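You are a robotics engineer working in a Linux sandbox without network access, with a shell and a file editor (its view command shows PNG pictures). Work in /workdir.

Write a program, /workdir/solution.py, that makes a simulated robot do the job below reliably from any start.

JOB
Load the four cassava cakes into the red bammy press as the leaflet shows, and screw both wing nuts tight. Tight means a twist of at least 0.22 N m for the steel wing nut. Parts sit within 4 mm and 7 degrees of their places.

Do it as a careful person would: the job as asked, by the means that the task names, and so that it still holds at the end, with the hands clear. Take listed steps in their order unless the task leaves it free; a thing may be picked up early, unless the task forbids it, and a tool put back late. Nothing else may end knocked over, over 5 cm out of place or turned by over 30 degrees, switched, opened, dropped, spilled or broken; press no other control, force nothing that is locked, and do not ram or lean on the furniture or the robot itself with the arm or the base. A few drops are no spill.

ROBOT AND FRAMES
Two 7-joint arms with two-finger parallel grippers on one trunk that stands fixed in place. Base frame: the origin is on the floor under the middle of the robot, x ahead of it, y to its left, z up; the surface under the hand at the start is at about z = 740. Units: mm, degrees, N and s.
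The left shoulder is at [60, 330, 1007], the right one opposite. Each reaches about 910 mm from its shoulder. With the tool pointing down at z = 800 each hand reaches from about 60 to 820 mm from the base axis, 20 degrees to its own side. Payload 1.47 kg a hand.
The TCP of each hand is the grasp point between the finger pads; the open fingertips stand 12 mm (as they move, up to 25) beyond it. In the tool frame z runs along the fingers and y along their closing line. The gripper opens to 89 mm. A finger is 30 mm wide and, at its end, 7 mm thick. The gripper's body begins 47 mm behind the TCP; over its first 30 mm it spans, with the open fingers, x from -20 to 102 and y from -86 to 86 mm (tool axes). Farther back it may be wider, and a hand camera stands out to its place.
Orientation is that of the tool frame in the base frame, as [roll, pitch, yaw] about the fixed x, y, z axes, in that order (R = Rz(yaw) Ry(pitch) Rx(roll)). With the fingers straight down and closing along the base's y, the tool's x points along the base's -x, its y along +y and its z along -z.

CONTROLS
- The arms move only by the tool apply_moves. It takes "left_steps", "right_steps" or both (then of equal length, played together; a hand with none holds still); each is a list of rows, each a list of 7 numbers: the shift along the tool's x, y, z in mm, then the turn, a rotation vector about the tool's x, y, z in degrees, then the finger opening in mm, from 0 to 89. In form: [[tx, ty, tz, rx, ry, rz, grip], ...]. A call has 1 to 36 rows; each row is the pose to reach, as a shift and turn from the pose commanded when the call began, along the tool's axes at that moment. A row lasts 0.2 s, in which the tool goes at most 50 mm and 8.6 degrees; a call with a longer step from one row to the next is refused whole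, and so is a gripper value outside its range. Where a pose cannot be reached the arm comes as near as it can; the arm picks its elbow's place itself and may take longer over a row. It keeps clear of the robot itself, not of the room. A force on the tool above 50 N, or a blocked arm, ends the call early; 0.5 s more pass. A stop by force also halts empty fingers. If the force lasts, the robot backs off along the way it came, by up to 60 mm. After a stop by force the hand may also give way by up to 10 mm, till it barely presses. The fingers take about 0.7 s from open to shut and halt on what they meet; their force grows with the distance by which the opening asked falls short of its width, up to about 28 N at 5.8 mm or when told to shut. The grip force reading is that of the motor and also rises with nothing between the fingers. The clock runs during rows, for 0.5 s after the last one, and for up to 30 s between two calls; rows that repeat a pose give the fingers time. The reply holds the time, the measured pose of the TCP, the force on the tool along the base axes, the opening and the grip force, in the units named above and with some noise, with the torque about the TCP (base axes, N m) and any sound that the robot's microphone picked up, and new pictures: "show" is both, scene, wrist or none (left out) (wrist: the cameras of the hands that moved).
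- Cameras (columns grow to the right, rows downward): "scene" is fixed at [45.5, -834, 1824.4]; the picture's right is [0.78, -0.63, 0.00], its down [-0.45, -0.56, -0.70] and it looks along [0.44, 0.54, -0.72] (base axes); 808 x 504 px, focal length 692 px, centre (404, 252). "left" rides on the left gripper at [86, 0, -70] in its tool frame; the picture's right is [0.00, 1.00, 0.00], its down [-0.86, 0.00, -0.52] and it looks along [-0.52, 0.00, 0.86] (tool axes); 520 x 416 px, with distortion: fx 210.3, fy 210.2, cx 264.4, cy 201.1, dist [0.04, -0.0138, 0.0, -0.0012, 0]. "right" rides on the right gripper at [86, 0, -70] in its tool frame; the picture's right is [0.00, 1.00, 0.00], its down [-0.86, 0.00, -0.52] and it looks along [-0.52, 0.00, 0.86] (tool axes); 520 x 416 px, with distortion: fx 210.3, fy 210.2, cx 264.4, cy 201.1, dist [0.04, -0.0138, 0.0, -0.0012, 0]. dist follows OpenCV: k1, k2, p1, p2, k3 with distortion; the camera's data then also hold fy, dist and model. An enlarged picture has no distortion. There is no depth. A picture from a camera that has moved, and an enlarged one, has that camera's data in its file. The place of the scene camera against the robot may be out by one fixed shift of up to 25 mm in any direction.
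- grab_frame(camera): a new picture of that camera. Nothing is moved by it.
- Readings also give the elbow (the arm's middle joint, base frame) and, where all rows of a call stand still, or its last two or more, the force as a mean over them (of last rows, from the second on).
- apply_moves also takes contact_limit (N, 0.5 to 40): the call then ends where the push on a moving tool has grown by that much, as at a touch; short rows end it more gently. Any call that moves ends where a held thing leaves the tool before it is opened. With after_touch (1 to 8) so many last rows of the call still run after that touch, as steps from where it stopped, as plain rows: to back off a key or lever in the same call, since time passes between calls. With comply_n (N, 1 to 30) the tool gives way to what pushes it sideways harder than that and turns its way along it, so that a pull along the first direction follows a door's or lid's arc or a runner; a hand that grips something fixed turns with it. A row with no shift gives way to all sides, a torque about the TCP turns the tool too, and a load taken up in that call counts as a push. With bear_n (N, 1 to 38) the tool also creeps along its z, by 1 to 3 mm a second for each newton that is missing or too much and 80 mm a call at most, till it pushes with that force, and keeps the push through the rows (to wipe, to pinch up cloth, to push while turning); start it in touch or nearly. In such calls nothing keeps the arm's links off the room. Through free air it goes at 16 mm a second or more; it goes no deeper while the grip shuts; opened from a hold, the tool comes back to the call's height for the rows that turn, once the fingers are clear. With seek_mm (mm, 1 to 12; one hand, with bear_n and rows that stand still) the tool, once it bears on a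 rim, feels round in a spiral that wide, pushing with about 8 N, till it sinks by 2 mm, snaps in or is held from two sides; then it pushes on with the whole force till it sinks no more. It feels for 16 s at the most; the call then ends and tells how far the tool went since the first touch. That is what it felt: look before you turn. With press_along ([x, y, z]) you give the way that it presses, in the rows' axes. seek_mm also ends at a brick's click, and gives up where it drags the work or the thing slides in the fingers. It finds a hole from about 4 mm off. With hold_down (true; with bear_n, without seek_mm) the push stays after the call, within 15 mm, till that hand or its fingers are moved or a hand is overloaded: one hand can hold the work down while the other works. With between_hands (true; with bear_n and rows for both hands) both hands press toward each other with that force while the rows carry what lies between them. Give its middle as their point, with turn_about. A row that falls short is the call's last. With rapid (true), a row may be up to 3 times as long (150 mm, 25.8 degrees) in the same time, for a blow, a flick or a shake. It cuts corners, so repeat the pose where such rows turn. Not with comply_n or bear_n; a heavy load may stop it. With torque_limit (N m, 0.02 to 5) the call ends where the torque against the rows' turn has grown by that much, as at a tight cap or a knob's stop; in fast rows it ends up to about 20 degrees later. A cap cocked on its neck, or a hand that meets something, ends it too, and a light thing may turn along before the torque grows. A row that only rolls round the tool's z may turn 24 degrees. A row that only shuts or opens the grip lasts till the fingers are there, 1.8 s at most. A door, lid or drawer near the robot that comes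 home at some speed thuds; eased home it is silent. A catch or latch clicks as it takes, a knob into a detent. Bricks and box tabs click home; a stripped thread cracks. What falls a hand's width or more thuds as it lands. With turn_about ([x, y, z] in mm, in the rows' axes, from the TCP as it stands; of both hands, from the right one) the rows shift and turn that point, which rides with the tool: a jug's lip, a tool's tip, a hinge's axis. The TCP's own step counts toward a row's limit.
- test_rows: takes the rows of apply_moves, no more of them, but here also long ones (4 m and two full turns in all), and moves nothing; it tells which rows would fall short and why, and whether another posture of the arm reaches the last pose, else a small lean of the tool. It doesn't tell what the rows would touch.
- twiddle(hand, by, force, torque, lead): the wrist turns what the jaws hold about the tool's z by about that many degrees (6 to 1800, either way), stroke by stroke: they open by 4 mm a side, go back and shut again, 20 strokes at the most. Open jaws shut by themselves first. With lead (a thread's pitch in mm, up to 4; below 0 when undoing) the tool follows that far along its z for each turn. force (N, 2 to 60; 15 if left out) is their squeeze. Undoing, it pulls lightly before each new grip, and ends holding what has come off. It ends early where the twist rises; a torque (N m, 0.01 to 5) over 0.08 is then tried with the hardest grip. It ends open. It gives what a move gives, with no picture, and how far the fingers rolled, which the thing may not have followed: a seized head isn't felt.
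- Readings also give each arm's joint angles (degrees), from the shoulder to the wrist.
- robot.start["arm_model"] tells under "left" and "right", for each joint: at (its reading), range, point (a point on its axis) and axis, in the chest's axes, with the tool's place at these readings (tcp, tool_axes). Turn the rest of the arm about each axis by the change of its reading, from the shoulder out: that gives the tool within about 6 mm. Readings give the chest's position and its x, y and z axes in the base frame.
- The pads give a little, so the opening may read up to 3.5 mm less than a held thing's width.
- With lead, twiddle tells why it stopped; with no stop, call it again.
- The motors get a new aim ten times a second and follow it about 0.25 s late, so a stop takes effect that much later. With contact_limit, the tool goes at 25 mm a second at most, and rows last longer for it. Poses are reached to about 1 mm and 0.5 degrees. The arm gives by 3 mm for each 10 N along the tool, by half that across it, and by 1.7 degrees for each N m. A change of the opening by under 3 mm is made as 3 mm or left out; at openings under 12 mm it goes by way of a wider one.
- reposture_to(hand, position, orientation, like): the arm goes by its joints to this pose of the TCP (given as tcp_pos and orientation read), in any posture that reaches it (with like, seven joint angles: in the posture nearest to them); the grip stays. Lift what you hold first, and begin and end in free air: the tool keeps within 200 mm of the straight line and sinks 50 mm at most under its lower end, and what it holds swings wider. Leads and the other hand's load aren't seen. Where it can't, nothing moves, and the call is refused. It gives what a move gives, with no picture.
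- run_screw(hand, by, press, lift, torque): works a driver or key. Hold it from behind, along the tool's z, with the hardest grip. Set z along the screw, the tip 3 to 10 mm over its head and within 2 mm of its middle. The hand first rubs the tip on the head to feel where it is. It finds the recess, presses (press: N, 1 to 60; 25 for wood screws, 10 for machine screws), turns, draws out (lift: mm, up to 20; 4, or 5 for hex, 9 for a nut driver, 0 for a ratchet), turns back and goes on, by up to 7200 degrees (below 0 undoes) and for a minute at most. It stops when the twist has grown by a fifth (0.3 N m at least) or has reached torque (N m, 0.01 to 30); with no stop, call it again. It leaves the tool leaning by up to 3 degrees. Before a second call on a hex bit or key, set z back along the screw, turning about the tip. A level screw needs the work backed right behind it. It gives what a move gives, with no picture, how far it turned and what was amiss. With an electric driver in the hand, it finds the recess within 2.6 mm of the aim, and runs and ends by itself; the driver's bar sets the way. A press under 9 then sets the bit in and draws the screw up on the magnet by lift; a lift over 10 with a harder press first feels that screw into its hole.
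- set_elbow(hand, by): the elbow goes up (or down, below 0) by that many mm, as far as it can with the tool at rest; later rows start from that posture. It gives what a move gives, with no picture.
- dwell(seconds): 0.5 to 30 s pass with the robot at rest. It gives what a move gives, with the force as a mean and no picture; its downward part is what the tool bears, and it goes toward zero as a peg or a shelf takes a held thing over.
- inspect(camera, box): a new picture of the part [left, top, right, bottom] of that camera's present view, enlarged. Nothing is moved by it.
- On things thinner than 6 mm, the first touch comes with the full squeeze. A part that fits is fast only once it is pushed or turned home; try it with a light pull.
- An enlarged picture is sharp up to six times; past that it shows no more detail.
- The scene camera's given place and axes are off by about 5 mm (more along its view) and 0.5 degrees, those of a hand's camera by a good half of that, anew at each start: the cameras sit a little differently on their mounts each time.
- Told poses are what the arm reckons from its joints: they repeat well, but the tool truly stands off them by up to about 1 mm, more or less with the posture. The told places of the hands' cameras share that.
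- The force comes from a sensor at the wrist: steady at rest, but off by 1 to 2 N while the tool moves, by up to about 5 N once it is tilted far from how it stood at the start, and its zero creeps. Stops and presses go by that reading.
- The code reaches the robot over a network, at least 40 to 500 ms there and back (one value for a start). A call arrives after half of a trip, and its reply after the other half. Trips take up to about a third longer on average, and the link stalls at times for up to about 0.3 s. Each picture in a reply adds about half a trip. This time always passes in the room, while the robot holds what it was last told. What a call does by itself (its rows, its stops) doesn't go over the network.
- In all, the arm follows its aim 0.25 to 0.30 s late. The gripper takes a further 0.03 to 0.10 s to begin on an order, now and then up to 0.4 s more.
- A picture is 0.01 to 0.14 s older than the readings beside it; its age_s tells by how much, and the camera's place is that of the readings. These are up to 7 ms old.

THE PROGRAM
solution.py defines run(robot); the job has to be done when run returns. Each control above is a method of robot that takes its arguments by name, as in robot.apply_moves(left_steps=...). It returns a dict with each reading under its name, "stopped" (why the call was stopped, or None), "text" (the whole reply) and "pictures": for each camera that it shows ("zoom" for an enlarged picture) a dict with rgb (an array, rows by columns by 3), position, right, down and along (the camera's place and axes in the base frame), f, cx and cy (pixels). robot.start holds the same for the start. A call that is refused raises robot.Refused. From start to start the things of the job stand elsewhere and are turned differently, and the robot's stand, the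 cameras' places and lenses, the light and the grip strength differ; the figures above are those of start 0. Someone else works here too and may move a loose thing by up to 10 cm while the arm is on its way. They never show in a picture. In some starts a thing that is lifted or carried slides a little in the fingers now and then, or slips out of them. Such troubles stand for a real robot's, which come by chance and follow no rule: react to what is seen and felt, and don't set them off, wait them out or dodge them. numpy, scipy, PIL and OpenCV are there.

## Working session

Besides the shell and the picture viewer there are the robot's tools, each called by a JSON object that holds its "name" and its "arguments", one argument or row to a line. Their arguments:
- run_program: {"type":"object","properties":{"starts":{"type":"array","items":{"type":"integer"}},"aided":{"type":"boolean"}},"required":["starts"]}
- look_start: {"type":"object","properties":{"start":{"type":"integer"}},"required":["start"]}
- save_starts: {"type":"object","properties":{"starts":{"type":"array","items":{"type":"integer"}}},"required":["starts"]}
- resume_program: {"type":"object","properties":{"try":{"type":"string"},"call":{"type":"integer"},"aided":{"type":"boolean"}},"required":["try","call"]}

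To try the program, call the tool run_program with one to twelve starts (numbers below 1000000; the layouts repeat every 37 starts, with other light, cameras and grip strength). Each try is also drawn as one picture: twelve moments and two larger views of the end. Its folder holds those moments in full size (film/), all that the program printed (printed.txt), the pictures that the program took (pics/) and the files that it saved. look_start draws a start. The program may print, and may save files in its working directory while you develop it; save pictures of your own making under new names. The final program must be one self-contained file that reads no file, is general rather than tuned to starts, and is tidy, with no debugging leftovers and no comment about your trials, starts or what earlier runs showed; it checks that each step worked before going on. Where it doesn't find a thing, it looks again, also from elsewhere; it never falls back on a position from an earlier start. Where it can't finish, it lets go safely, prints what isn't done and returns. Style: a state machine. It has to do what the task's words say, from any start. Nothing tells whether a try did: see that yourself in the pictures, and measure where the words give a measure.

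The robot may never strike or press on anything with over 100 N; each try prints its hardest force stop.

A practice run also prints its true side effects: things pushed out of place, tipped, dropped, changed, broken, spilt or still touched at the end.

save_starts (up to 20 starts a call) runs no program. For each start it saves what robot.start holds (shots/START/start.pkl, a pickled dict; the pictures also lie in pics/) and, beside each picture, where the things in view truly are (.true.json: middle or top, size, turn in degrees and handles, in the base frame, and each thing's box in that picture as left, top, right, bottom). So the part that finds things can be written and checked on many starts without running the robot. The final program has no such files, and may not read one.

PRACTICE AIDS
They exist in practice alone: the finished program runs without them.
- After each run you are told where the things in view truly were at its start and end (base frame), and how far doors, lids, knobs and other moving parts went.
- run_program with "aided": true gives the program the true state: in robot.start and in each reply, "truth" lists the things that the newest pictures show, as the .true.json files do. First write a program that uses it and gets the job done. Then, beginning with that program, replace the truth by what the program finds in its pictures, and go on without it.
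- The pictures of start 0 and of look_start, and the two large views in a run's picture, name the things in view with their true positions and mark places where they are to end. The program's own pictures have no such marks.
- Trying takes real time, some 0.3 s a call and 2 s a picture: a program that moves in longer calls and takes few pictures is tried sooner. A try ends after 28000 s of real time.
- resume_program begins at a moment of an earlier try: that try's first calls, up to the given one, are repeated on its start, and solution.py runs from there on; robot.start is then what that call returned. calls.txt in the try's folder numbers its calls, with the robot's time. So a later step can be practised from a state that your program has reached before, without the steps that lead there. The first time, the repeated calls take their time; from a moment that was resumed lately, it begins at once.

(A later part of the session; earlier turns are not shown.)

```bash
cd /workdir && cat src/c_view.py src/e_hand.py
```

```text
# ---------------------------------------------------------------- pictures

Fit = namedtuple("Fit", "pose quality count")

# How far a fit may move a thing: along x, y, z (mm) and about them (degrees).
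SLIDING = (20, 20, 0.01, 0.01, 0.01, 0.01)
ON_THE_FLAT = (20, 20, 0.01, 0.01, 0.01, 20)
FREELY = (20, 20, 20, 20, 20, 20)


class View:
    """An enlarged hand camera picture: a pinhole camera with its image."""

    def __init__(self, picture, correction=np.zeros(6), screens=()):
        self.picture, self.rgb, self.screens = picture, picture["rgb"], list(screens)
        left, _, right = np.linalg.svd(np.array([picture[k] for k in ("right", "down", "along")]).T)
        self.told = Pose(picture["position"], left @ right)
        self.focal = float(picture["f"])
        self.centre = np.array([picture["cx"], picture["cy"]]) - 0.5
        self.limits = np.array(self.rgb.shape[1::-1])
        self.correct(correction)
        self._fields = {}

    def correct(self, correction):
        self.camera = self.told @ Pose(correction[:3], turn(correction[3:]))
        self.eye = self.camera.p
        return self

    def project(self, points):
        q = self.camera.local(points)
        return q[..., :2] / np.maximum(q[..., 2:], 1.0) * self.focal + self.centre

    def lift(self, pixels, z):
        """Where the rays through these pixels meet the level z."""
        x = (np.asarray(pixels, float) - self.centre) / self.focal
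        rays = np.concatenate([x, np.ones(x.shape[:-1] + (1,))], -1) @ self.camera.R.T
        return self.eye + rays * ((z - self.eye[2]) / np.minimum(rays[..., 2:], -1e-3))

    def contains(self, pixels, margin=2):
        return ((pixels >= margin) & (pixels < self.limits - 1 - margin)).all(-1)

    def scale(self, point):
        """Pixels per mm at this point."""
        return self.focal / max(self.camera.local(point)[2], 30.0)

    def sample(self, image, pixels):
        pixels = np.clip(pixels, -9999, 9999).astype(np.float32)
        return cv2.remap(image, pixels[..., 0], pixels[..., 1], cv2.INTER_LINEAR)

    def cover(self, solids, pose, grow=0.0):
        """Mask of the pixels that these solids cover."""
        mask = np.zeros(self.rgb.shape[:2], np.uint8)
        for _, corners in solids:
            points = pose(corners)
            points = points[self.camera.local(points)[:, 2] > 10]
            if len(points) > 2:
                hull = cv2.convexHull(np.clip(self.project(points), -9999, 9999).round().astype(np.int32))
                cv2.fillConvexPoly(mask, hull, 1)
                cv2.polylines(mask, [hull], True, 1, min(200, 1 + int(2 * grow * self.scale(points.mean(0)))))
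        return mask > 0

    def field(self, name):
        """Smoothed, white-balanced and edge images, made when first asked for."""
        if not self._fields:
            soft = cv2.GaussianBlur(self.rgb.astype(np.float32), (0, 0), 1.0)
            tone = np.sqrt(soft + 8) * 20
            gx, gy = (cv2.Sobel(tone, cv2.CV_32F, *d, ksize=3, scale=1 / 8) for d in ((1, 0), (0, 1)))
            power = (gx * gx + gy * gy).sum(2)
            floor = max(1.5, 2.2 * float(np.sqrt(np.percentile(power, 40))))
            double = np.dstack([(gx * gx - gy * gy).sum(2), 2 * (gx * gy).sum(2)])
            colours = soft[::4, ::4].reshape(-1, 3) + 4
            saturation = np.ptp(colours, axis=1) / colours.max(1)
            grey = np.median(colours[saturation <= max(0.3, np.percentile(saturation, 5))], axis=0)
            self._fields = {"soft": soft, "colour": (soft + 4) / grey, "tone": tone, "floor": floor,
                            "edge": np.sqrt(power), "grain": double / (power + (1.5 * floor) ** 2)[..., None]}
        return self._fields[name]

    def trace(self, points, tangents):
        """Pixels and image normals of edge points."""
        pixels = self.project(points)
        along = unit(self.project(points + 0.05 * tangents) - pixels)
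        return pixels, np.c_[along[:, 1], -along[:, 0]]

    def find_edges(self, pixels, normals, reach):
        """Offset to the best edge along each normal, and whether there is one."""
        steps = np.arange(-reach - 1, reach + 1.01, 0.5)
        lines = pixels[:, None] + steps[None, :, None] * normals[:, None]
        aside = 2 * (normals[:, None, ::-1] * (1, -1))
        left, middle, right = (self.sample(self.field("tone"), lines + k * aside) for k in (-1, 0, 1))
        tone = (left + middle + right) / 3
        slope = np.linalg.norm(tone[:, 2:] - tone[:, :-2], axis=2)
        crossing = np.linalg.norm(right - left, axis=2)[:, 2:-2] / 4
        before, here, after = slope[:, :-2], slope[:, 1:-1], slope[:, 2:]
        steps, floor = steps[2:-2], 0.65 * self.field("floor")
        peaks = (here >= before) & (here >= after) & (here > floor) & (crossing < 0.55 * here)
        merit = peaks * np.minimum(here, 8 * floor) * np.exp(-(steps / reach) ** 2)
        rows, best = np.arange(len(pixels)), merit.argmax(1)
        a, b, c = before[rows, best], here[rows, best], after[rows, best]
        return steps[best] + np.clip(0.25 * (a - c) / (a - 2 * b + c - 1e-6), -0.25, 0.25), merit[rows, best] > 0

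    def visible(self, shape, pose, screens=()):
        points, tangents = shape.outline(pose, self.eye, self.screens + list(screens))
        inside = self.contains(self.project(pose(points)), 4)
        return points[inside], tangents[inside]

    def search(self, shape, poses, radius, screens, keep):
        """Slides each pose over a level disc and gives the best matches of the outline."""
        middle = poses[0](shape.middle)
        step = max(1.0, 1.3 / self.scale(middle), radius / 22)
        grain = cv2.GaussianBlur(self.field("grain"), (0, 0), 0.45 * step * self.scale(middle))
        shifts, matches = disc(radius, step), []
        for pose in poses:
            points, tangents = self.visible(shape, pose, screens)
            if len(points) < 12:
                continue
            thin = slice(None, None, 1 + len(points) // 130)
            points, tangents = pose(points[thin]), tangents[thin] @ pose.R.T
            want = doubled(self.trace(points, tangents)[1]).astype(np.float32)
            x, y, z = ((shifts @ self.camera.R).T[..., None].astype(np.float32)
                       + self.camera.local(points).T[:, None].astype(np.float32))
            columns, rows = (value / z * self.focal + float(centre) for value, centre in zip((x, y), self.centre))
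            scores = cv2.remap(grain, columns, rows, cv2.INTER_LINEAR).reshape(len(shifts), -1) @ want.ravel() / len(want)
            matches.append((scores.max(), pose.shifted(shifts[scores.argmax()])))
        return [pose for _, pose in sorted(matches, key=lambda m: -m[0])[:keep]]

    def fit(self, shape, start, freedom=ON_THE_FLAT, screens=(), frame=np.eye(3), reaches=(1.6, 1.0, 0.7)):
        """Draws the outline onto the picture's edges; freedom counts along the frame's axes."""
        middle, freedom = start(shape.middle), np.array(freedom, float)
        scale = self.scale(middle)

        def moved(x):
            R = turn(frame @ (x[3:] * freedom[3:]))
            return Pose(middle + frame @ (x[:3] * freedom[:3]) + R @ (start.p - middle), R @ start.R)

        x = np.zeros(6)
        for reach in (*reaches, None):
            pose = moved(x)
            points, tangents = self.visible(shape, pose, screens)
            if len(points) < 12:
                return Fit(pose, 0.0, 0)
            pixels, normals = self.trace(pose(points), tangents @ pose.R.T)
            offsets, good = self.find_edges(pixels, normals, max(2.0, round((reach or 0.7) * scale)))
            if reach is None or good.sum() < 8:
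                return Fit(pose, float(np.mean(good & (np.abs(offsets) < max(0.9, 0.4 * scale)))), len(points))
            edges = pixels + offsets[:, None] * normals
            noise = max(0.5, 0.2 * scale)
            for _ in range(4):
                def misses(y):
                    return ((self.project(moved(y)(points[good])) - edges[good]) * normals[good]).sum(1) / noise
                miss = misses(x)
                slopes = np.array([(misses(x + 1e-3 * e) - miss) / 1e-3 for e in np.eye(6)]).T
                weights = 0.25 / (1 + miss ** 2)
                x = x - np.linalg.solve(slopes.T @ (slopes * weights[:, None]) + np.eye(6),
                                        slopes.T @ (miss * weights) + x)

    def locate(self, shape, poses, radius, freedom=ON_THE_FLAT, screens=(), frame=np.eye(3)):
        """The best fit that starts from one of these poses, each slid by up to the radius."""
        keep, reaches = (8, (4.0, 2.5, 1.6, 1.0, 0.7)) if freedom is FREELY else (3, (1.6, 1.0, 0.7))
        starts = self.search(shape, poses, radius, screens, keep) + (poses if len(poses) == 1 else [])
        fits = [self.fit(shape, pose, freedom, screens, frame, reaches) for pose in starts]
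        return max(fits, key=lambda f: f.quality, default=Fit(poses[0], 0.0, 0))


def doubled(normals):
    """Directions as double angles, so that an edge matches whichever side is the brighter."""
    return np.c_[normals[:, 0] ** 2 - normals[:, 1] ** 2, 2 * normals[:, 0] * normals[:, 1]]
# ---------------------------------------------------------------- the arms

class Trouble(Exception):
    """A step did not work out; the job looks again and goes on from what it then sees."""


def tool_axes(yaw, tilt):
    """Fingers down with the camera trailing the heading yaw; tilt leans the fingers toward it."""
    return about_z(yaw) @ turn(np.multiply.outer(tilt, [0.0, -1.0, 0.0])) @ np.diag([-1.0, 1.0, -1.0])


def straight(start, end, step):
    """Poses along the straight way from one pose to another, at most step mm apart."""
    vector = turn_vector(start.R.T @ end.R)
    count = int(max(np.linalg.norm(end.p - start.p) / step, np.linalg.norm(vector) / min(step, 7))) + 1
    return [Pose(start.p + (end.p - start.p) * s, start.R @ turn(vector * s)) for s in np.arange(1, count + 1) / count]


class Hand:
    """One arm with its gripper and camera."""

    def __init__(self, robot, name, readings, world):
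        self.robot, self.name, self.readings, self.world = robot, name, readings, world
        self.side = 1 if name == "left" else -1
        self.shoulder = np.add(readings["chest position"], (60, 330 * self.side, 0))
        self.asked = min(89.0, self.read("opening"))
        self.correction, self.calibrated = np.zeros(6), False
        place = self.shoulder + (500, 250 * self.side, 50)
        self.parking = Pose(place, tool_axes(heading(place - self.shoulder) + 90 * self.side, 0.0))

    def read(self, name):
        return self.readings[f"{self.name}_{name}"]

    @property
    def pose(self):
        return Pose(self.read("tcp_pos"), Rotation.from_euler("xyz", self.read("orientation"), degrees=True).as_matrix())

    def command(self, control, **arguments):
        reply = getattr(self.robot, control)(**arguments)
        self.readings.update(reply)
        return reply

    @property
    def gripping(self):
        return self.read("gripper_force") > 0.6

    # Reach

    def twist_of(self, positions, axes):
        """The tool's yaw against the arm's bearing, 0 to 360 over the range of the last joint."""
        return self.side * (heading(axes[..., 1]) - 90 - heading(positions - self.shoulder)) % 360

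    @property
    def twist(self):
        joint = 180 + self.read("joint angles")[6]
        return joint + wrap(self.twist_of(self.pose.p, self.pose.R) - joint)

    @property
    def winding(self):
        """How far the upper arm has wound out of the posture with the elbow on top."""
        return abs(self.read("joint angles")[2])

    def slack(self, positions, axes):
        """How far tool poses lie inside the arm's range, in mm or degrees; below 0 is outside."""
        z = axes[..., 2]
        wrist = positions - 247 * z - self.shoulder
        outward = toward(heading(wrist))
        forearm = outward
        for _ in range(3):
            inward = unit(dot(forearm, z)[..., None] * z - forearm)
            arm = wrist + 76 * inward
            length = np.linalg.norm(arm, axis=-1)
            drop = (np.arccos(np.clip((length ** 2 + 351 ** 2 - 298 ** 2) / (2 * 351 * length), -1, 1))
                    + np.radians(12.7) - np.arcsin(arm[..., 2] / length))[..., None]
            forearm = toward(heading(arm)) * np.cos(drop) - UP * np.sin(drop)
        return np.minimum.reduce([
            638 - length, flat_norm(arm) - 190, flat_norm(wrist + self.shoulder) - 290,
            3 * (angle_between(axes[..., 0], inward) - 10), 3 * (angle_between(z, forearm) - 18),
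            angle_between(inward, outward) - 85])

    def gaps(self, positions, axes, opening, without=None, load=None, swept=False):
        """For each tool pose, the free room round each point of the hand and of its load."""
        points, room = hand_points(round(opening), swept)
        if load is not None:
            points, room = np.vstack([points, load]), np.r_[room, np.zeros(len(load))]
        cloud = positions[:, None] + points @ np.swapaxes(axes, 1, 2)
        return self.world.distance(cloud, 26, without) - room, cloud[..., 2] - TABLE - room

    # Moving

    def follow(self, poses, **options):
        """Moves through the poses; gives the reason if the robot stopped on the way."""
        poses = list(poses)
        while poses:
            here, rows = self.pose, [np.zeros(6)]
            while poses and len(rows) <= 36:
                row = np.r_[here.local(poses[0].p), turn_vector(here.R.T @ poses[0].R)]
                if len(rows) > 1 and (np.linalg.norm(row[3:]) > 150 or np.linalg.norm(row[3:] - rows[-1][3:]) > 8.5):
                    break
                rows.append(row)
                poses.pop(0)
            steps = [[*map(float, row), float(self.asked)] for row in rows[1:]]
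            stopped = self.command("apply_moves", **{f"{self.name}_steps": steps}, **options)["stopped"]
            if stopped:
                return stopped
        return None

    def go(self, poses):
        """Follows the poses through free air and checks that it has arrived."""
        stopped = self.follow([*poses, poses[-1]])
        distance, angle = self.pose.gap(poses[-1])
        if stopped or distance > 5 or angle > 3:
            raise Trouble(stopped or f"the {self.name} arm fell {distance:.0f} mm and {angle:.0f} degrees short")

    def go_straight(self, goal, step=20):
        self.go(straight(self.pose, goal, step))

    def settle(self, goal, tolerance=0.35):
        """Takes out what is left of the level distance to the goal."""
        for _ in range(3):
            if flat_distance(self.pose.p, goal.p) > tolerance:
                self.go([goal])

    def lower(self, goal, force, step=1.5):
        """Goes down gently until it is at the goal or meets this force; gives what is left."""
        self.follow(straight(self.pose, goal, step), contact_limit=force)
        return self.pose.p[2] - goal.p[2]

    def seek(self, width):
        """Bears down lightly and feels round in a spiral for the hole under what it holds."""
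        down = (-UP @ self.pose.R).tolist()
        self.follow([self.pose] * 2, bear_n=4.5, seek_mm=width, press_along=down)

    def wiggle(self):
        """Bears down a little and sways what it holds, so that it slips off a ledge."""
        pose = self.pose.raised(-1)
        swayed = [pose.turned(about_z(angle), pose.p) for angle in (0.8, -0.8)]
        swayed += [pose.shifted(side * pose.R[:, 1]) for side in (1.3, -1.3)]
        self.follow([*(pose for pose in swayed for _ in range(3)), pose])

    def roll(self, by, step, torque):
        """Turns the hand about its axis along the thread; tells whether this torque stopped it."""
        angles = np.linspace(0, by, min(36, int(abs(by) / step) + 1) + 1)[1:].tolist()
        steps = [[0.0, 0.0, max(0.0, angle) / 360 * THREAD_PITCH, 0.0, 0.0, angle, self.asked] for angle in angles]
        stopped = self.command("apply_moves", **{f"{self.name}_steps": steps}, torque_limit=torque)["stopped"]
        if stopped and "torque" not in stopped:
            raise Trouble(stopped)
        return bool(stopped)

    def set_opening(self, opening, rows=1):
        self.asked = float(np.clip(opening, 0, 89))
        self.follow([self.pose] * rows)

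    def travel(self, goal, opening=None, load=None):
        """Rises, swings round the shoulder as low as is safe, and sinks to the goal."""
        opening = self.asked if opening is None else opening
        start = self.pose
        way = self.way(start, goal, max(opening, self.read("opening")), load)
        rise = straight(start, way[0], 20) + way[:1] if way[0].p[2] > start.p[2] + 1 else []
        if rise and opening != self.asked:
            self.go(rise)
            rise = []
        self.asked = opening
        sink = way[-1:] + straight(way[-1], goal, 20) if way[-1].p[2] > goal.p[2] + 1 else []
        self.go(rise + way + sink)

    def way(self, start, goal, opening, load):
        def described(pose, twist):
            offset = pose.p - self.shoulder
            yaw = heading(offset) + self.side * twist
            tilt = np.degrees(np.arctan2(pose.axis @ toward(yaw), -pose.axis[2]))
            return np.r_[heading(offset), flat_norm(offset), twist, tilt, turn_vector(tool_axes(yaw, tilt).T @ pose.R)]

        a, b = described(start, self.twist), described(goal, self.twist_of(goal.p, goal.R))
        least = min(0.0, self.slack(start.p, start.R), self.slack(goal.p, goal.R)) - 2
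        fine = np.linspace(0, 1, 400)[:, None]
        early, late, first, middle, last = (np.clip(n * fine - k, 0, 1) for n, k in ((2, 0), (2, 1), (3, 0), (3, 1), (3, 2)))
        # When the twist changes, when the old tilt goes and when the new one comes.
        timings = ((fine, fine, fine), (early, early, early), (late, late, late), (middle, first, last))
        options = sorted((z + 0.2 * bulge + 8 * timing, z, bulge, timing)
                         for z in np.arange(min(start.p[2], goal.p[2]), 1150, 12)
                         for bulge in (0, 80, 170) for timing in range(len(timings)))
        shapes = {}
        for _, z, bulge, timing in options:
            if (bulge, timing) not in shapes:
                twisted, gone, come = timings[timing]
                values = (a * (1 - np.hstack([fine, fine, twisted, *[gone] * 4]))
                          + b * np.hstack([fine, fine, twisted, *[come] * 4]))
                radius = values[:, 1:2] - bulge * np.sin(np.pi * fine)
                shapes[bulge, timing] = (self.shoulder + toward(values[:, 0]) * radius,
                                         tool_axes(values[:, 0] + self.side * values[:, 2], values[:, 3]) @ turn(values[:, 4:]))
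            positions, axes = shapes[bulge, timing]
            positions[:, 2] = np.linspace(max(z, start.p[2]), max(z, goal.p[2]), len(fine))
            turned = np.linalg.norm(np.diff(axes, axis=0), axis=(1, 2)) / np.radians(6.5) / np.sqrt(2)
            progress = np.r_[0, np.cumsum(np.maximum(np.linalg.norm(np.diff(positions, axis=0), axis=1) / 32, turned))]
            rows = np.searchsorted(progress, np.linspace(0, progress[-1], int(progress[-1]) + 2)).clip(max=len(fine) - 1)
            positions, axes = positions[rows], axes[rows]
            if self.slack(positions, axes).min() > least:
                around, above = self.gaps(positions, axes, opening, load=load, swept=True)
                if around.min() > 11 and above.min() > 50:
                    return [Pose(p, R) for p, R in zip(positions, axes)]
        raise Trouble(f"the {self.name} arm has no free way")

    def untangle(self):
        """Brings the joints back to their usual posture, at the parking place."""
        orientation = Rotation.from_matrix(self.parking.R).as_euler("xyz", degrees=True)
        self.command("reposture_to", hand=self.name, position=self.parking.p.tolist(),
                     orientation=orientation.tolist(), like=[-27.0, 12.0, 0.0, 85.0, 0.0, 80.0, -90.0])

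    def park(self):
        if self.pose.gap(self.parking)[0] > 10 and not (self.winding > 20 and self.pose.p[2] > 1040):
            self.travel(self.parking)
        if self.winding > 20:
            self.untangle()

    # Looking

    def view(self, box):
        reply = self.robot.inspect(camera=self.name, box=[int(value) for value in box])
        fingers = Shape(finger_solids(self.read("opening")) + PALM)
        return View(reply["pictures"]["zoom"], self.correction, [(fingers, self.pose)])

    def look(self, point, radius):
        """An enlarged picture of what lies within the radius of this point."""
        there = (self.pose @ Pose(CAMERA_PLACE, CAMERA_AXES)).local(point)
        half = np.array([5, 4]) * np.clip(round(radius * CAMERA_FOCAL / there[2] / 4), 9, 52)
        centre = np.clip((there[:2] / there[2] * CAMERA_FOCAL + CAMERA_CENTRE).round(), half, CAMERA_SIZE - half)
        return self.view([*(centre - half), *(centre + half)])

    def viewpoint(self, point, distance, twists, slant=20):
        """The easiest pose from which the camera sees the point that far off the tool's axis."""
        twists, tilts = (grid.ravel() for grid in np.meshgrid(twists, np.arange(-30.0, 31, 10)))
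        axes = tool_axes(heading(point - self.shoulder) + self.side * twists, tilts)
        positions = point - axes @ (CAMERA_PLACE + distance * turn([0, -slant, 0]) @ UP)
        around, above = self.gaps(positions, axes, 89, swept=True)
        slack = self.slack(positions, axes)
        costs = np.abs(tilts) + np.maximum(0, 25 - slack) + 0.05 * np.abs(self.twist_of(positions, axes) - self.twist)
        costs[(slack < 0) | (around.min(1) < 12) | (above.min(1) < 55)] = np.inf
        best = costs.argmin()
        return Pose(positions[best], axes[best]) if np.isfinite(costs[best]) else None

    def calibrate(self, trust):
        """Finds how the camera sits on the hand, from the press's drain holes seen from three sides.

        The press's pose is fitted along, within trust (mm) of where it was thought to be.
        """
        press, sightings = self.world.press, []
        point = press([np.clip(press.local(self.shoulder)[0] - 20, -1, 1) * 33, 0, PLATE_TOP - TABLE])
        for first in (20, 100, 180, 260):
            pose = self.viewpoint(point, 200, np.arange(first, first + 51, 10.0)) if len(sightings) < 3 else None
            if pose:
                self.travel(pose)
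                view = self.look(point, 110)
                places, pixels = drain_holes(view, press)
                sightings += [(view, places, pixels)] * (len(places) >= 9)
        if not sightings:
            return

        def moved(x):
            return Pose(press.p + (x[6], x[7], 0), about_z(x[8]) @ press.R)

        def misses(x):
            found = [(view.correct(x[:6]).project(moved(x)(places)) - pixels).ravel() for view, places, pixels in sightings]
            return np.concatenate([*found, 0.7 * x / (4, 4, 4, 0.5, 0.5, 0.5, trust, trust, trust / 8)])

        x = least_squares(misses, np.zeros(9), loss="soft_l1", f_scale=0.5).x
        if np.median(np.abs(misses(x))) < 1:
            self.correction, self.calibrated = x[:6], True
            self.world.fixtures["press"] = moved(x)
```

```bash
cd /workdir && cat src/d_world.py
```

```text
# ---------------------------------------------------------------- what stands on the table

COUNT = {"ring": 4, "cake": 4, "plunger": 4, "bar": 1, "nut": 2}
# In the press: the height of a part's foot, and of the rim that it has to pass.
FOOT = {"ring": PLATE_TOP, "cake": PLATE_TOP, "plunger": 782.0, "bar": 822.0, "nut": 846.6}
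RIM = {"ring": RIM_TOP, "cake": 796.0, "plunger": 796.0, "bar": STUD_TOP, "nut": STUD_TOP}
# How a part can lie when it has fallen over: the lean of its axis, and its roll about that axis.
FALLEN = {"ring": ((90, 0),), "cake": ((90, 0),), "plunger": ((90, 0), (111, 0)),
          "nut": ((90, 0), (90, 19), (90, -19), (122, 0))}
GOOD_FIT, FAIR_FIT = 0.55, 0.48

Patch = namedtuple("Patch", "at size area pixels")

CELL = 3.0
MAP = np.stack(np.meshgrid(np.arange(150, 1080, CELL), np.arange(-990, 690, CELL), 0.0, indexing="ij"), -1)[:, :, 0]


def top_view(views, test, z):
    """A map of the level z: the share of views whose colour there passes the test (NaN: unseen)."""
    votes, seen = np.zeros(MAP.shape[:2]), np.zeros(MAP.shape[:2])
    for view in views:
        pixels = view.project(MAP + z * UP)
        inside = view.contains(pixels)
        votes += inside * test(*np.moveaxis(view.sample(view.field("colour"), pixels), -1, 0))
        seen += inside
    return np.where(seen > 0, votes / np.maximum(seen, 1), np.nan)


def best_rectangle(image, half_length, half_width, angles, allowed=True):
    """The pose of the rectangle that best fits a patch of a map, its middle where allowed, and how well it does."""
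    image = np.nan_to_num(image, nan=0.3).astype(np.float32)
    reach = int((np.hypot(half_length, half_width) + 20) / CELL)
    line = np.arange(-reach, reach + 1) * CELL
    grid = np.stack(np.meshgrid(line, line, 0.0, indexing="ij"), -1)[:, :, 0]

    def match(angle):
        outside = (np.abs(grid @ about_z(angle))[..., :2] - (half_length, half_width)).max(-1)
        inner = np.clip(0.5 - outside / CELL, 0, 1) * (outside > -20)
        band = np.clip(0.5 + outside / CELL, 0, 1) * (outside < 14)
        scores = cv2.filter2D(image, -1, (inner / inner.sum() - band / band.sum()).astype(np.float32)) * allowed
        return scores.max(), angle, np.unravel_index(scores.argmax(), scores.shape)

    rough = max(match(angle) for angle in angles)[1]
    score, angle, cell = max(match(angle) for angle in rough + np.arange(-2.5, 2.6, 0.5))
    return Pose(MAP[cell] + TABLE * UP, about_z(angle)), score


def drain_holes(view, press):
    """The drain holes that a picture shows: their places on the press and their pixels."""
    red, scale = cv2.GaussianBlur(view.rgb[..., 0], (0, 0), 0.6), view.scale(press.p)
    darkness = (1 - red / (cv2.medianBlur(red, 2 * int(5 * scale) + 1) + 1.0)).astype(np.float32)
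    spots = np.minimum(cv2.GaussianBlur(darkness, (0, 0), 0.6 * scale), 0.25)
    shifts, places, pixels = disc(13, 0.6), [], []
    for seat in SEATS:
        holes = toward(np.arange(0.0, 360, 60)) * DRAIN_RADIUS + (seat, 0, PLATE_TOP - TABLE)
        shift = shifts[view.sample(spots, view.project(press(holes) + shifts[:, None])).sum(1).argmax()]
        found = []
        for hole in holes:
            pixel, reach = view.project(press(hole) + shift), int(3.6 * view.scale(press(hole))) + 1
            if view.contains(pixel, reach + 1):
                u, v = pixel.round().astype(int) - reach
                patch = darkness[v:v + 2 * reach + 1, u:u + 2 * reach + 1]
                weights = np.clip(patch / max(patch.max(), 1e-3) - 0.35, 0, 0.4)
                if patch.max() > 0.2 and weights.sum() - weights[1:-1, 1:-1].sum() < 0.1:
                    found.append((hole, np.tensordot(np.indices(patch.shape)[::-1], weights, 2) / weights.sum() + (u, v)))
        if len(found) >= 4:
            places += [hole for hole, _ in found]
            pixels += [pixel for _, pixel in found]
    return np.array(places), np.array(pixels)


def looks_like(view, kind, pose):
    """Whether the picture has the colour of this kind of part where it would be, or the bar's holes."""
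    covered = view.cover(SHAPES[kind].solids, pose)
    if not covered.any():
        return False
    if kind == "bar":
        return view.fit(SHAPES["bar end"], pose, (1, 1, 0.01, 0.01, 0.01, 0.01)).quality > 0.4
    if kind == "cake" and np.median(view.field("colour")[covered]) < 0.95:
        return False
    red, _, blue = np.median(view.field("soft")[covered], axis=0) + 4
    low, high = {"plunger": (1.35, 9), "cake": (0.85, 1.6), "nut": (0.6, 1.45)}.get(kind, (0, 99))
    return low < red / blue < high


def foreign(view, bed, scale):
    """Mask of what lies on the red press or the brown bar and is not of its colour."""
    red, green, blue = np.moveaxis(np.log(view.field("colour")), -1, 0)
    kernel = np.ones((int(5 * scale) + 1,) * 2, np.uint8)
    bed = cv2.erode(bed.astype(np.uint8), kernel) > 0
    if not bed.any():
        return bed
    pale = red - green < 0.35 * np.median((red - green)[bed])
    yellow = green - blue > np.median((green - blue)[bed]) + 0.25
    return cv2.morphologyEx((bed & (pale | yellow)).astype(np.uint8), cv2.MORPH_OPEN, kernel[::2, ::2]) > 0


def stood_up(pose, rest=0.0):
    """The pose turned about its foot, the shortest way, until only this rest of a lean is left."""
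    return pose.turned(turn(unit(np.cross(pose.axis, UP)) * (pose.lean - rest)), pose.p)


class Part:
    """A ring, cake, plunger, bar or nut; slot is its place in the press once it sits there."""

    def __init__(self, kind, pose, sharpness=0.0, slot=None, propped=False):
        self.kind, self.shape, self.pose = kind, SHAPES[kind], pose
        self.sharpness, self.slot, self.propped, self.last_view = sharpness, slot, propped, None

    @property
    def middle(self):
        return self.pose(self.shape.middle)

    @property
    def upright(self):
        return self.pose.lean < 25


class World:
    """The press, the tray, the leaflet and the parts, as the pictures have shown them."""

    def __init__(self):
        self.fixtures, self.parts = {}, []

    @property
    def press(self):
        return self.fixtures["press"]

    def loose(self, kind=None):
        return [part for part in self.parts if part.slot is None and kind in (None, part.kind)]

    def seated(self, kind):
        return {part.slot: part for part in self.parts if part.kind == kind and part.slot is not None}

    def free_slots(self, kind):
        return [slot for slot in range(COUNT[kind]) if slot not in self.seated(kind)]

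    def missing(self):
        return [kind for kind, count in COUNT.items() if sum(p.kind == kind for p in self.parts) < count]

    def bodies(self, without=None):
        return ([(SHAPES[name], pose) for name, pose in self.fixtures.items()]
                + [(part.shape, part.pose) for part in self.parts if part is not without])

    def screens(self, point, without=None, but=()):
        """What may hide things near this point."""
        return [(shape, pose) for shape, pose in self.bodies(without)
                if shape not in but and flat_distance(pose(shape.middle), point) < shape.size + 90]

    def floor(self, point):
        tray = self.fixtures.get("tray")
        return TRAY_FLOOR if tray and np.abs(tray.local(point)[:2]).max() < TRAY_HALF else TABLE

    def distance(self, points, limit, without=None):
        """Distance of each point from the nearest thing over the table, up to the limit."""
        flat = points.reshape(-1, 3)
        result = np.full(len(flat), float(limit))
        low = np.flatnonzero(flat[:, 2] < STUD_TOP + 30 + limit)
        for shape, pose in self.bodies(without):
            corners = pose(shape.corners)
            near = low if corners[:, 2].max() < STUD_TOP + 30 else np.arange(len(flat))
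            for axis in (1, 0, 2):
                values = flat[near, axis]
                near = near[(values > corners[:, axis].min() - limit) & (values < corners[:, axis].max() + limit)]
            if len(near):
                result[near] = np.minimum(result[near], shape.distance(pose.local(flat[near]), limit))
        return result.reshape(points.shape[:-1])

    def refined(self, views, name, pose):
        """The pose of a large thing by its edges, in the view that shows most of them."""
        fits = [view.locate(SHAPES[name], [pose], 6, screens=self.screens(pose.p, but=[SHAPES[name]]))
                for view in views if len(view.visible(SHAPES[name], pose)[0]) > 30]
        fits = [fit for fit in fits if fit.quality > GOOD_FIT and fit.pose.gap(pose)[0] < 10]
        return max(fits, key=lambda fit: fit.quality * fit.count).pose if fits else pose

    def find_fixtures(self, views):
        """Finds the press, the tray and the leaflet by colour and size."""
        if "press" not in self.fixtures:
            red = top_view(views, lambda r, g, b: r > 1.5 * np.maximum(g, b), PLATE_TOP - 2)
            pose, score = best_rectangle(red, *PLATE_HALF, np.arange(0, 180, 4.0))
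            if score < 0.5:
                return
            self.fixtures["press"] = self.refined(views, "press", pose)

        blue = top_view(views, lambda r, g, b: b > 1.5 * r, TRAY_TOP - 3)
        pose, score = best_rectangle(blue, TRAY_HALF, TRAY_HALF, np.arange(0, 90, 4.0), self.on_table(MAP, 40))
        if score > 0.4:
            self.fixtures["tray"] = self.refined(views, "tray", pose)

        white = top_view(views, lambda r, g, b: np.minimum(r, b) > 1.3, TABLE)
        pose, score = best_rectangle(white, LEAFLET_WIDTH / 2, 7, np.arange(-150, -30, 4.0), self.on_table(MAP, 40))
        if score > 0.3:
            self.fixtures["leaflet"] = self.refined(views, "leaflet", pose @ Pose([0, -7, 0]))

    def find_bar(self, views):
        """Finds the bar, while it is loose, by colour and size."""
        if self.seated("bar"):
            return
        self.parts = [part for part in self.parts if part.kind != "bar"]
        brown = top_view(views, lambda r, g, b: r > 1.12 * g, TABLE + 15)
        brown[(np.abs(self.press.local(MAP)[..., :2]) < np.add(PLATE_HALF, 6)).all(-1)] = 0
        pose, score = best_rectangle(brown, 172, 18, np.arange(0, 180, 4.0), self.on_table(MAP, 10))
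        if score > 0.5:
            self.parts.append(Part("bar", self.refined(views, "bar", pose)))

    def on_table(self, points, margin=0.0):
        return (np.abs(points - self.press.p)[..., :2] < WORKPLACE - margin).all(-1)

    def slot_pose(self, kind, slot):
        ring = self.seated("ring").get(slot) if kind in ("cake", "plunger") else None
        place = ring.pose.p if ring else self.press(({"bar": (0,), "nut": STUDS}.get(kind, SEATS)[slot], 0, 0))
        return Pose([place[0], place[1], FOOT[kind]], self.press.R)

    def sight_ring(self, view, slot, screens):
        """Measures a seated ring anew, since each camera has small errors of its own."""
        ring = self.seated("ring")[slot]
        screens = screens + [(part.shape, part.pose) for part in self.parts if part.slot is not None and part is not ring]
        fit = view.locate(ring.shape, [ring.pose], 5, (3, 3, 0.8, 0.01, 0.01, 0.01), screens)
        note("target", round(fit.quality, 2), fit.count, fit.pose.p - ring.pose.p)  #dev
        draw(view, ring.shape, fit.pose, screens, True)  #dev
        if fit.quality > GOOD_FIT:
            ring.pose = Pose([*fit.pose.p[:2], FOOT["ring"]])

    def in_slot(self, view, kind, slot):
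        """The part of this kind, if the view shows one sitting squarely in this slot."""
        if kind in ("cake", "plunger"):
            self.sight_ring(view, slot, [(SHAPES[kind], self.slot_pose(kind, slot))])
        shape, seat = SHAPES["cake top" if kind == "cake" else kind], self.slot_pose(kind, slot)
        screens = [(part.shape, part.pose) for part in self.parts if part.slot is not None and part.kind != kind]
        poses = [seat @ Pose(np.zeros(3), about_z(angle)) for angle in (range(0, 180, 10) if kind == "nut" else [0])]
        lean = 5 if kind == "nut" else 0.4 if kind == "bar" else 1
        play = 2.5 if kind in ("cake", "plunger") else 4.5
        fit = view.locate(shape, poses, play, (1.5, 1.5, 1.5, lean, lean, 10 if kind == "nut" else 0.5), screens)
        note("in slot", kind, slot, round(fit.quality, 2), fit.count, fit.pose.p - seat.p, "lean", round(fit.pose.lean, 1))  #dev
        draw(view, shape, fit.pose, screens)  #dev
        square = (flat_distance(fit.pose.p, seat.p) < play + 1 and abs(fit.pose.p[2] - seat.p[2]) < 4
                  and fit.pose.lean < 3 + 2 * lean)
        needed = {"cake": 0.82, "bar": FAIR_FIT}.get(kind, 0.6)
        if square and fit.quality > needed and fit.count > 20 and (kind != "cake" or self.filled(view, slot)):
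            return Part(kind, Pose([*fit.pose.p[:2], seat.p[2]], stood_up(fit.pose).R), slot=slot)
        return None

    def filled(self, view, slot):
        """Whether something hides the red floor of a seated ring."""
        ring = self.seated("ring")[slot]
        floor = disc(19, 2) + 0.5 * UP
        pixels = view.project(ring.pose(floor[~ring.shape.hides(floor, ring.pose.local(view.eye))]))
        pixels = pixels[view.contains(pixels)]
        if len(pixels) < 20:
            return False
        red, green, _ = view.sample(view.field("colour"), pixels[None])[0].T
        return np.mean(red > 1.25 * green) < 0.3

    def rest_poses(self, kind, at, fallen, turns=None):
        shape, floor = SHAPES[kind], self.floor(at)
        if fallen:
            turns = turns or range(0, 180 if kind in ("ring", "cake") else 360, 15)
            return [shape.resting(about_z(a) @ turn([lean, 0, 0]) @ about_z(roll), at, floor)
                    for lean, roll in FALLEN[kind] for a in turns]
        return [shape.resting(about_z(a), at, floor) for a in (range(0, 180, 15) if kind == "nut" else [0])]

    def recognise(self, view, kind, poses, radius, freedom=None, without=None):
        """The best fit of a loose part near these poses; its quality is 0 if the colour is wrong."""
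        shape = SHAPES[kind]
        if freedom is None and poses[0].lean > 25:
            freedom = (20, 20, 0.5, 4, 4, 20)
        elif freedom is None:
            freedom = ON_THE_FLAT if kind in ("nut", "bar") else SLIDING
        fit = view.locate(shape, poses, radius, freedom, self.screens(poses[0].p, without))
        seen = fit.count > (0.4 if without else 0.6) * len(shape.outline(fit.pose, view.eye)[0])
        return fit if seen and looks_like(view, kind, fit.pose) else fit._replace(quality=0.0)

    def clutter(self, view):
        """Mask of what a picture shows besides the known things."""
        mask = view.field("edge") > max(6.0, 2.6 * view.field("floor"))
        beds = [(SHAPES["press"], self.press)] + [(part.shape, part.pose) for part in self.parts if part.kind == "bar"]
        for shape, pose in beds:
            mask &= ~view.cover(shape.solids, pose, 3.5)
            if self.missing():
                mask |= foreign(view, view.cover(shape.solids[:1], pose), view.scale(pose.p))
        mask &= ~view.cover(SHAPES["press"].solids[5:], self.press, 3.5)
        for shape, pose in view.screens + self.bodies():
            if all(shape is not bed for bed, _ in beds):
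                mask &= ~view.cover(shape.solids[1:] if shape is SHAPES["tray"] else shape.solids, pose, 3.5)
        return mask

    def refit(self, view, part):
        """The fit of a known part in this view, also if it has rolled, tipped or settled since."""
        poses = [part.pose]
        if not part.upright and not part.propped:
            poses += self.rest_poses(part.kind, part.middle, True, [heading(part.pose.axis) + 90])
        fit = self.recognise(view, part.kind, poses, 10, FREELY if part.propped else None, part)
        for fallen in (False, True) if part.propped or (part.kind == "nut" and fit.quality < 0.7) else ():
            flat = self.recognise(view, part.kind, self.rest_poses(part.kind, part.middle, fallen), 10, None, part)
            if flat.quality > max(FAIR_FIT, fit.quality - 0.15 * part.propped):
                fit, part.propped = flat, False
        return fit

    def observe(self, view):
        """Brings the loose parts up to date: those that are there, gone or new in this view."""
        doubted = []
        for part in self.loose():
            inside = view.contains(view.project(part.pose(part.shape.corners)))
            if (inside.mean() < 0.45 and not view.contains(view.project(part.middle))
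                    or view.scale(part.middle) < 0.6 or angle_between(view.eye - part.middle, UP) > 72):
                continue
            fit = self.refit(view, part)
            if fit.quality > (FAIR_FIT if part.propped or part.kind == "nut" else GOOD_FIT):
                part.last_view = view
                sharpness = view.scale(part.middle) * fit.quality * np.sqrt(fit.count)
                if sharpness > 0.7 * part.sharpness or fit.pose.gap(part.pose)[0] > 2:
                    part.pose, part.sharpness = fit.pose, sharpness
            elif part.kind != "bar" and inside.all() and fit.count > 0.75 * len(part.shape.outline(fit.pose, view.eye)[0]):
                doubted.append(part)
        self.parts = [part for part in self.parts if part not in doubted]
        self.find_small_things(view)
        clutter = self.clutter(view)
        self.parts += [part for part in doubted
                       if clutter[view.cover(part.shape.solids, part.pose, 1)].mean() > 0.12]

    def patches(self, view):
        """The unexplained patches of a picture, the largest first."""
        mask = self.clutter(view).astype(np.uint8)
        count, labels = cv2.connectedComponents(cv2.dilate(mask, np.ones((7, 7), np.uint8)))
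        found = []
        for label in range(1, count):
            pixels = np.nonzero((labels == label) & (mask > 0))
            spots = view.lift(np.c_[pixels[::-1]], TABLE + 18)
            at = (spots.min(0) + spots.max(0)) / 2
            patch = Patch(at, flat_norm(spots - at).max(), len(spots) / view.scale(at) ** 2, pixels)
            if 7 < patch.size < 110 and patch.area > 30 and self.on_table(at):
                found.append(patch)
        return sorted(found, key=lambda patch: -patch.area)

    def find_small_things(self, view, lost=None):
        """Tries the outlines of the small parts on each patch; of a lost kind, in any pose."""
        tried = []
        while len(tried) < (4 if lost else 30) and lost in (None, *self.missing()):
            fresh = [patch for patch in self.patches(view) if all(flat_distance(patch.at, old) > 3 for old in tried)]
            if not fresh:
                return
            tried.append(fresh[0].at)
            part = self.identify_lost(view, lost, fresh[0]) if lost else self.identify(view, fresh[0])
            if part:
                part.last_view = view
                self.parts.append(part)

    def flat_fit(self, view, patch, kind, fallen):
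        """The fit of a part that rests on the table or the tray at this patch; of quality 0 if it cannot be."""
        shape, radius = SHAPES[kind], max(12, patch.size - 8) if kind == "nut" else max(22, patch.size)
        fit = self.recognise(view, kind, self.rest_poses(kind, patch.at, fallen), radius)
        middle = fit.pose(shape.middle)
        possible = self.distance(middle[None], 12)[0] > 4 and self.on_table(middle)
        if kind == "nut":
            # Its small outline also fits a piece of a larger thing, so it has to explain the patch.
            possible = (possible and view.contains(view.project(fit.pose(shape.corners))).all()
                        and view.cover(shape.solids, fit.pose, 4)[patch.pixels].mean() > 0.8)
        return fit._replace(quality=fit.quality * possible)

    def identify(self, view, patch):
        """The part that rests flat at this patch, if there is one."""
        rounds = [([("ring", False), ("cake", False), ("plunger", False)], 0.78),
                  ([("nut", False), ("nut", True)], GOOD_FIT),
                  ([(kind, True) for kind in ("ring", "cake", "plunger") if kind in self.missing()], 0.7)]
        fits = []
        for trials, needed in rounds:
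            fits += [(kind, self.flat_fit(view, patch, kind, fallen)) for kind, fallen in trials]
            good = [(kind, fit) for kind, fit in fits if fit.quality > needed]
            if good:
                kind, fit = max(good, key=lambda pair: pair[1].quality ** 4 * pair[1].count)
                return Part(kind, fit.pose, view.scale(patch.at) * fit.quality * np.sqrt(fit.count))
        return None

    def identify_lost(self, view, kind, patch):
        """A lost part at this patch: one that shows only faintly, lies on top of something or leans on it."""
        flat = max((self.flat_fit(view, patch, kind, fallen) for fallen in (False, True)), key=lambda fit: fit.quality)
        if flat.quality > FAIR_FIT:
            return Part(kind, flat.pose)
        shape, fits = SHAPES[kind], []
        leans = np.arange(0, 91 if kind in ("ring", "cake") else 181, 22.5)
        axes = [about_z(a) @ turn([lean, 0, 0]) @ about_z(spin) for lean in leans
                for a in (range(0, 360, 30) if lean % 180 else [0])
                for spin in ([0] if kind != "nut" else (0, 60, 120) if lean % 180 else range(0, 180, 20))]
        for level in (TABLE + 4, PLATE_TOP + 3, RIM["cake"], FOOT["bar"] + 18):
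            middle = view.lift(view.project(patch.at), level + shape.middle[2] + 2)
            if level < PLATE_TOP or self.distance(middle[None], 60)[0] < shape.size + 12:
                poses = [Pose(middle - R @ shape.middle, R) for R in axes]
                fit = self.recognise(view, kind, poses, max(16, patch.size - 10), FREELY)
                corners = fit.pose(shape.corners)
                gap = min(corners[:, 2].min() - TABLE, self.distance(corners, 30).min())
                note("propped", kind, level, round(fit.quality, 2), fit.count, fit.pose(shape.middle), round(fit.pose.lean), "gap", round(gap, 1))  #dev
                if fit.quality > FAIR_FIT and -5 < gap < 10:
                    fits.append(fit)
        if not fits:
            return None
        pose = max(fits, key=lambda fit: fit.quality).pose
        if kind in ("ring", "cake") and pose.lean > 90:
            pose = pose.turned(turn(180 * pose.R[:, 0]), pose(shape.middle))
        return Part(kind, pose, propped=True)
```

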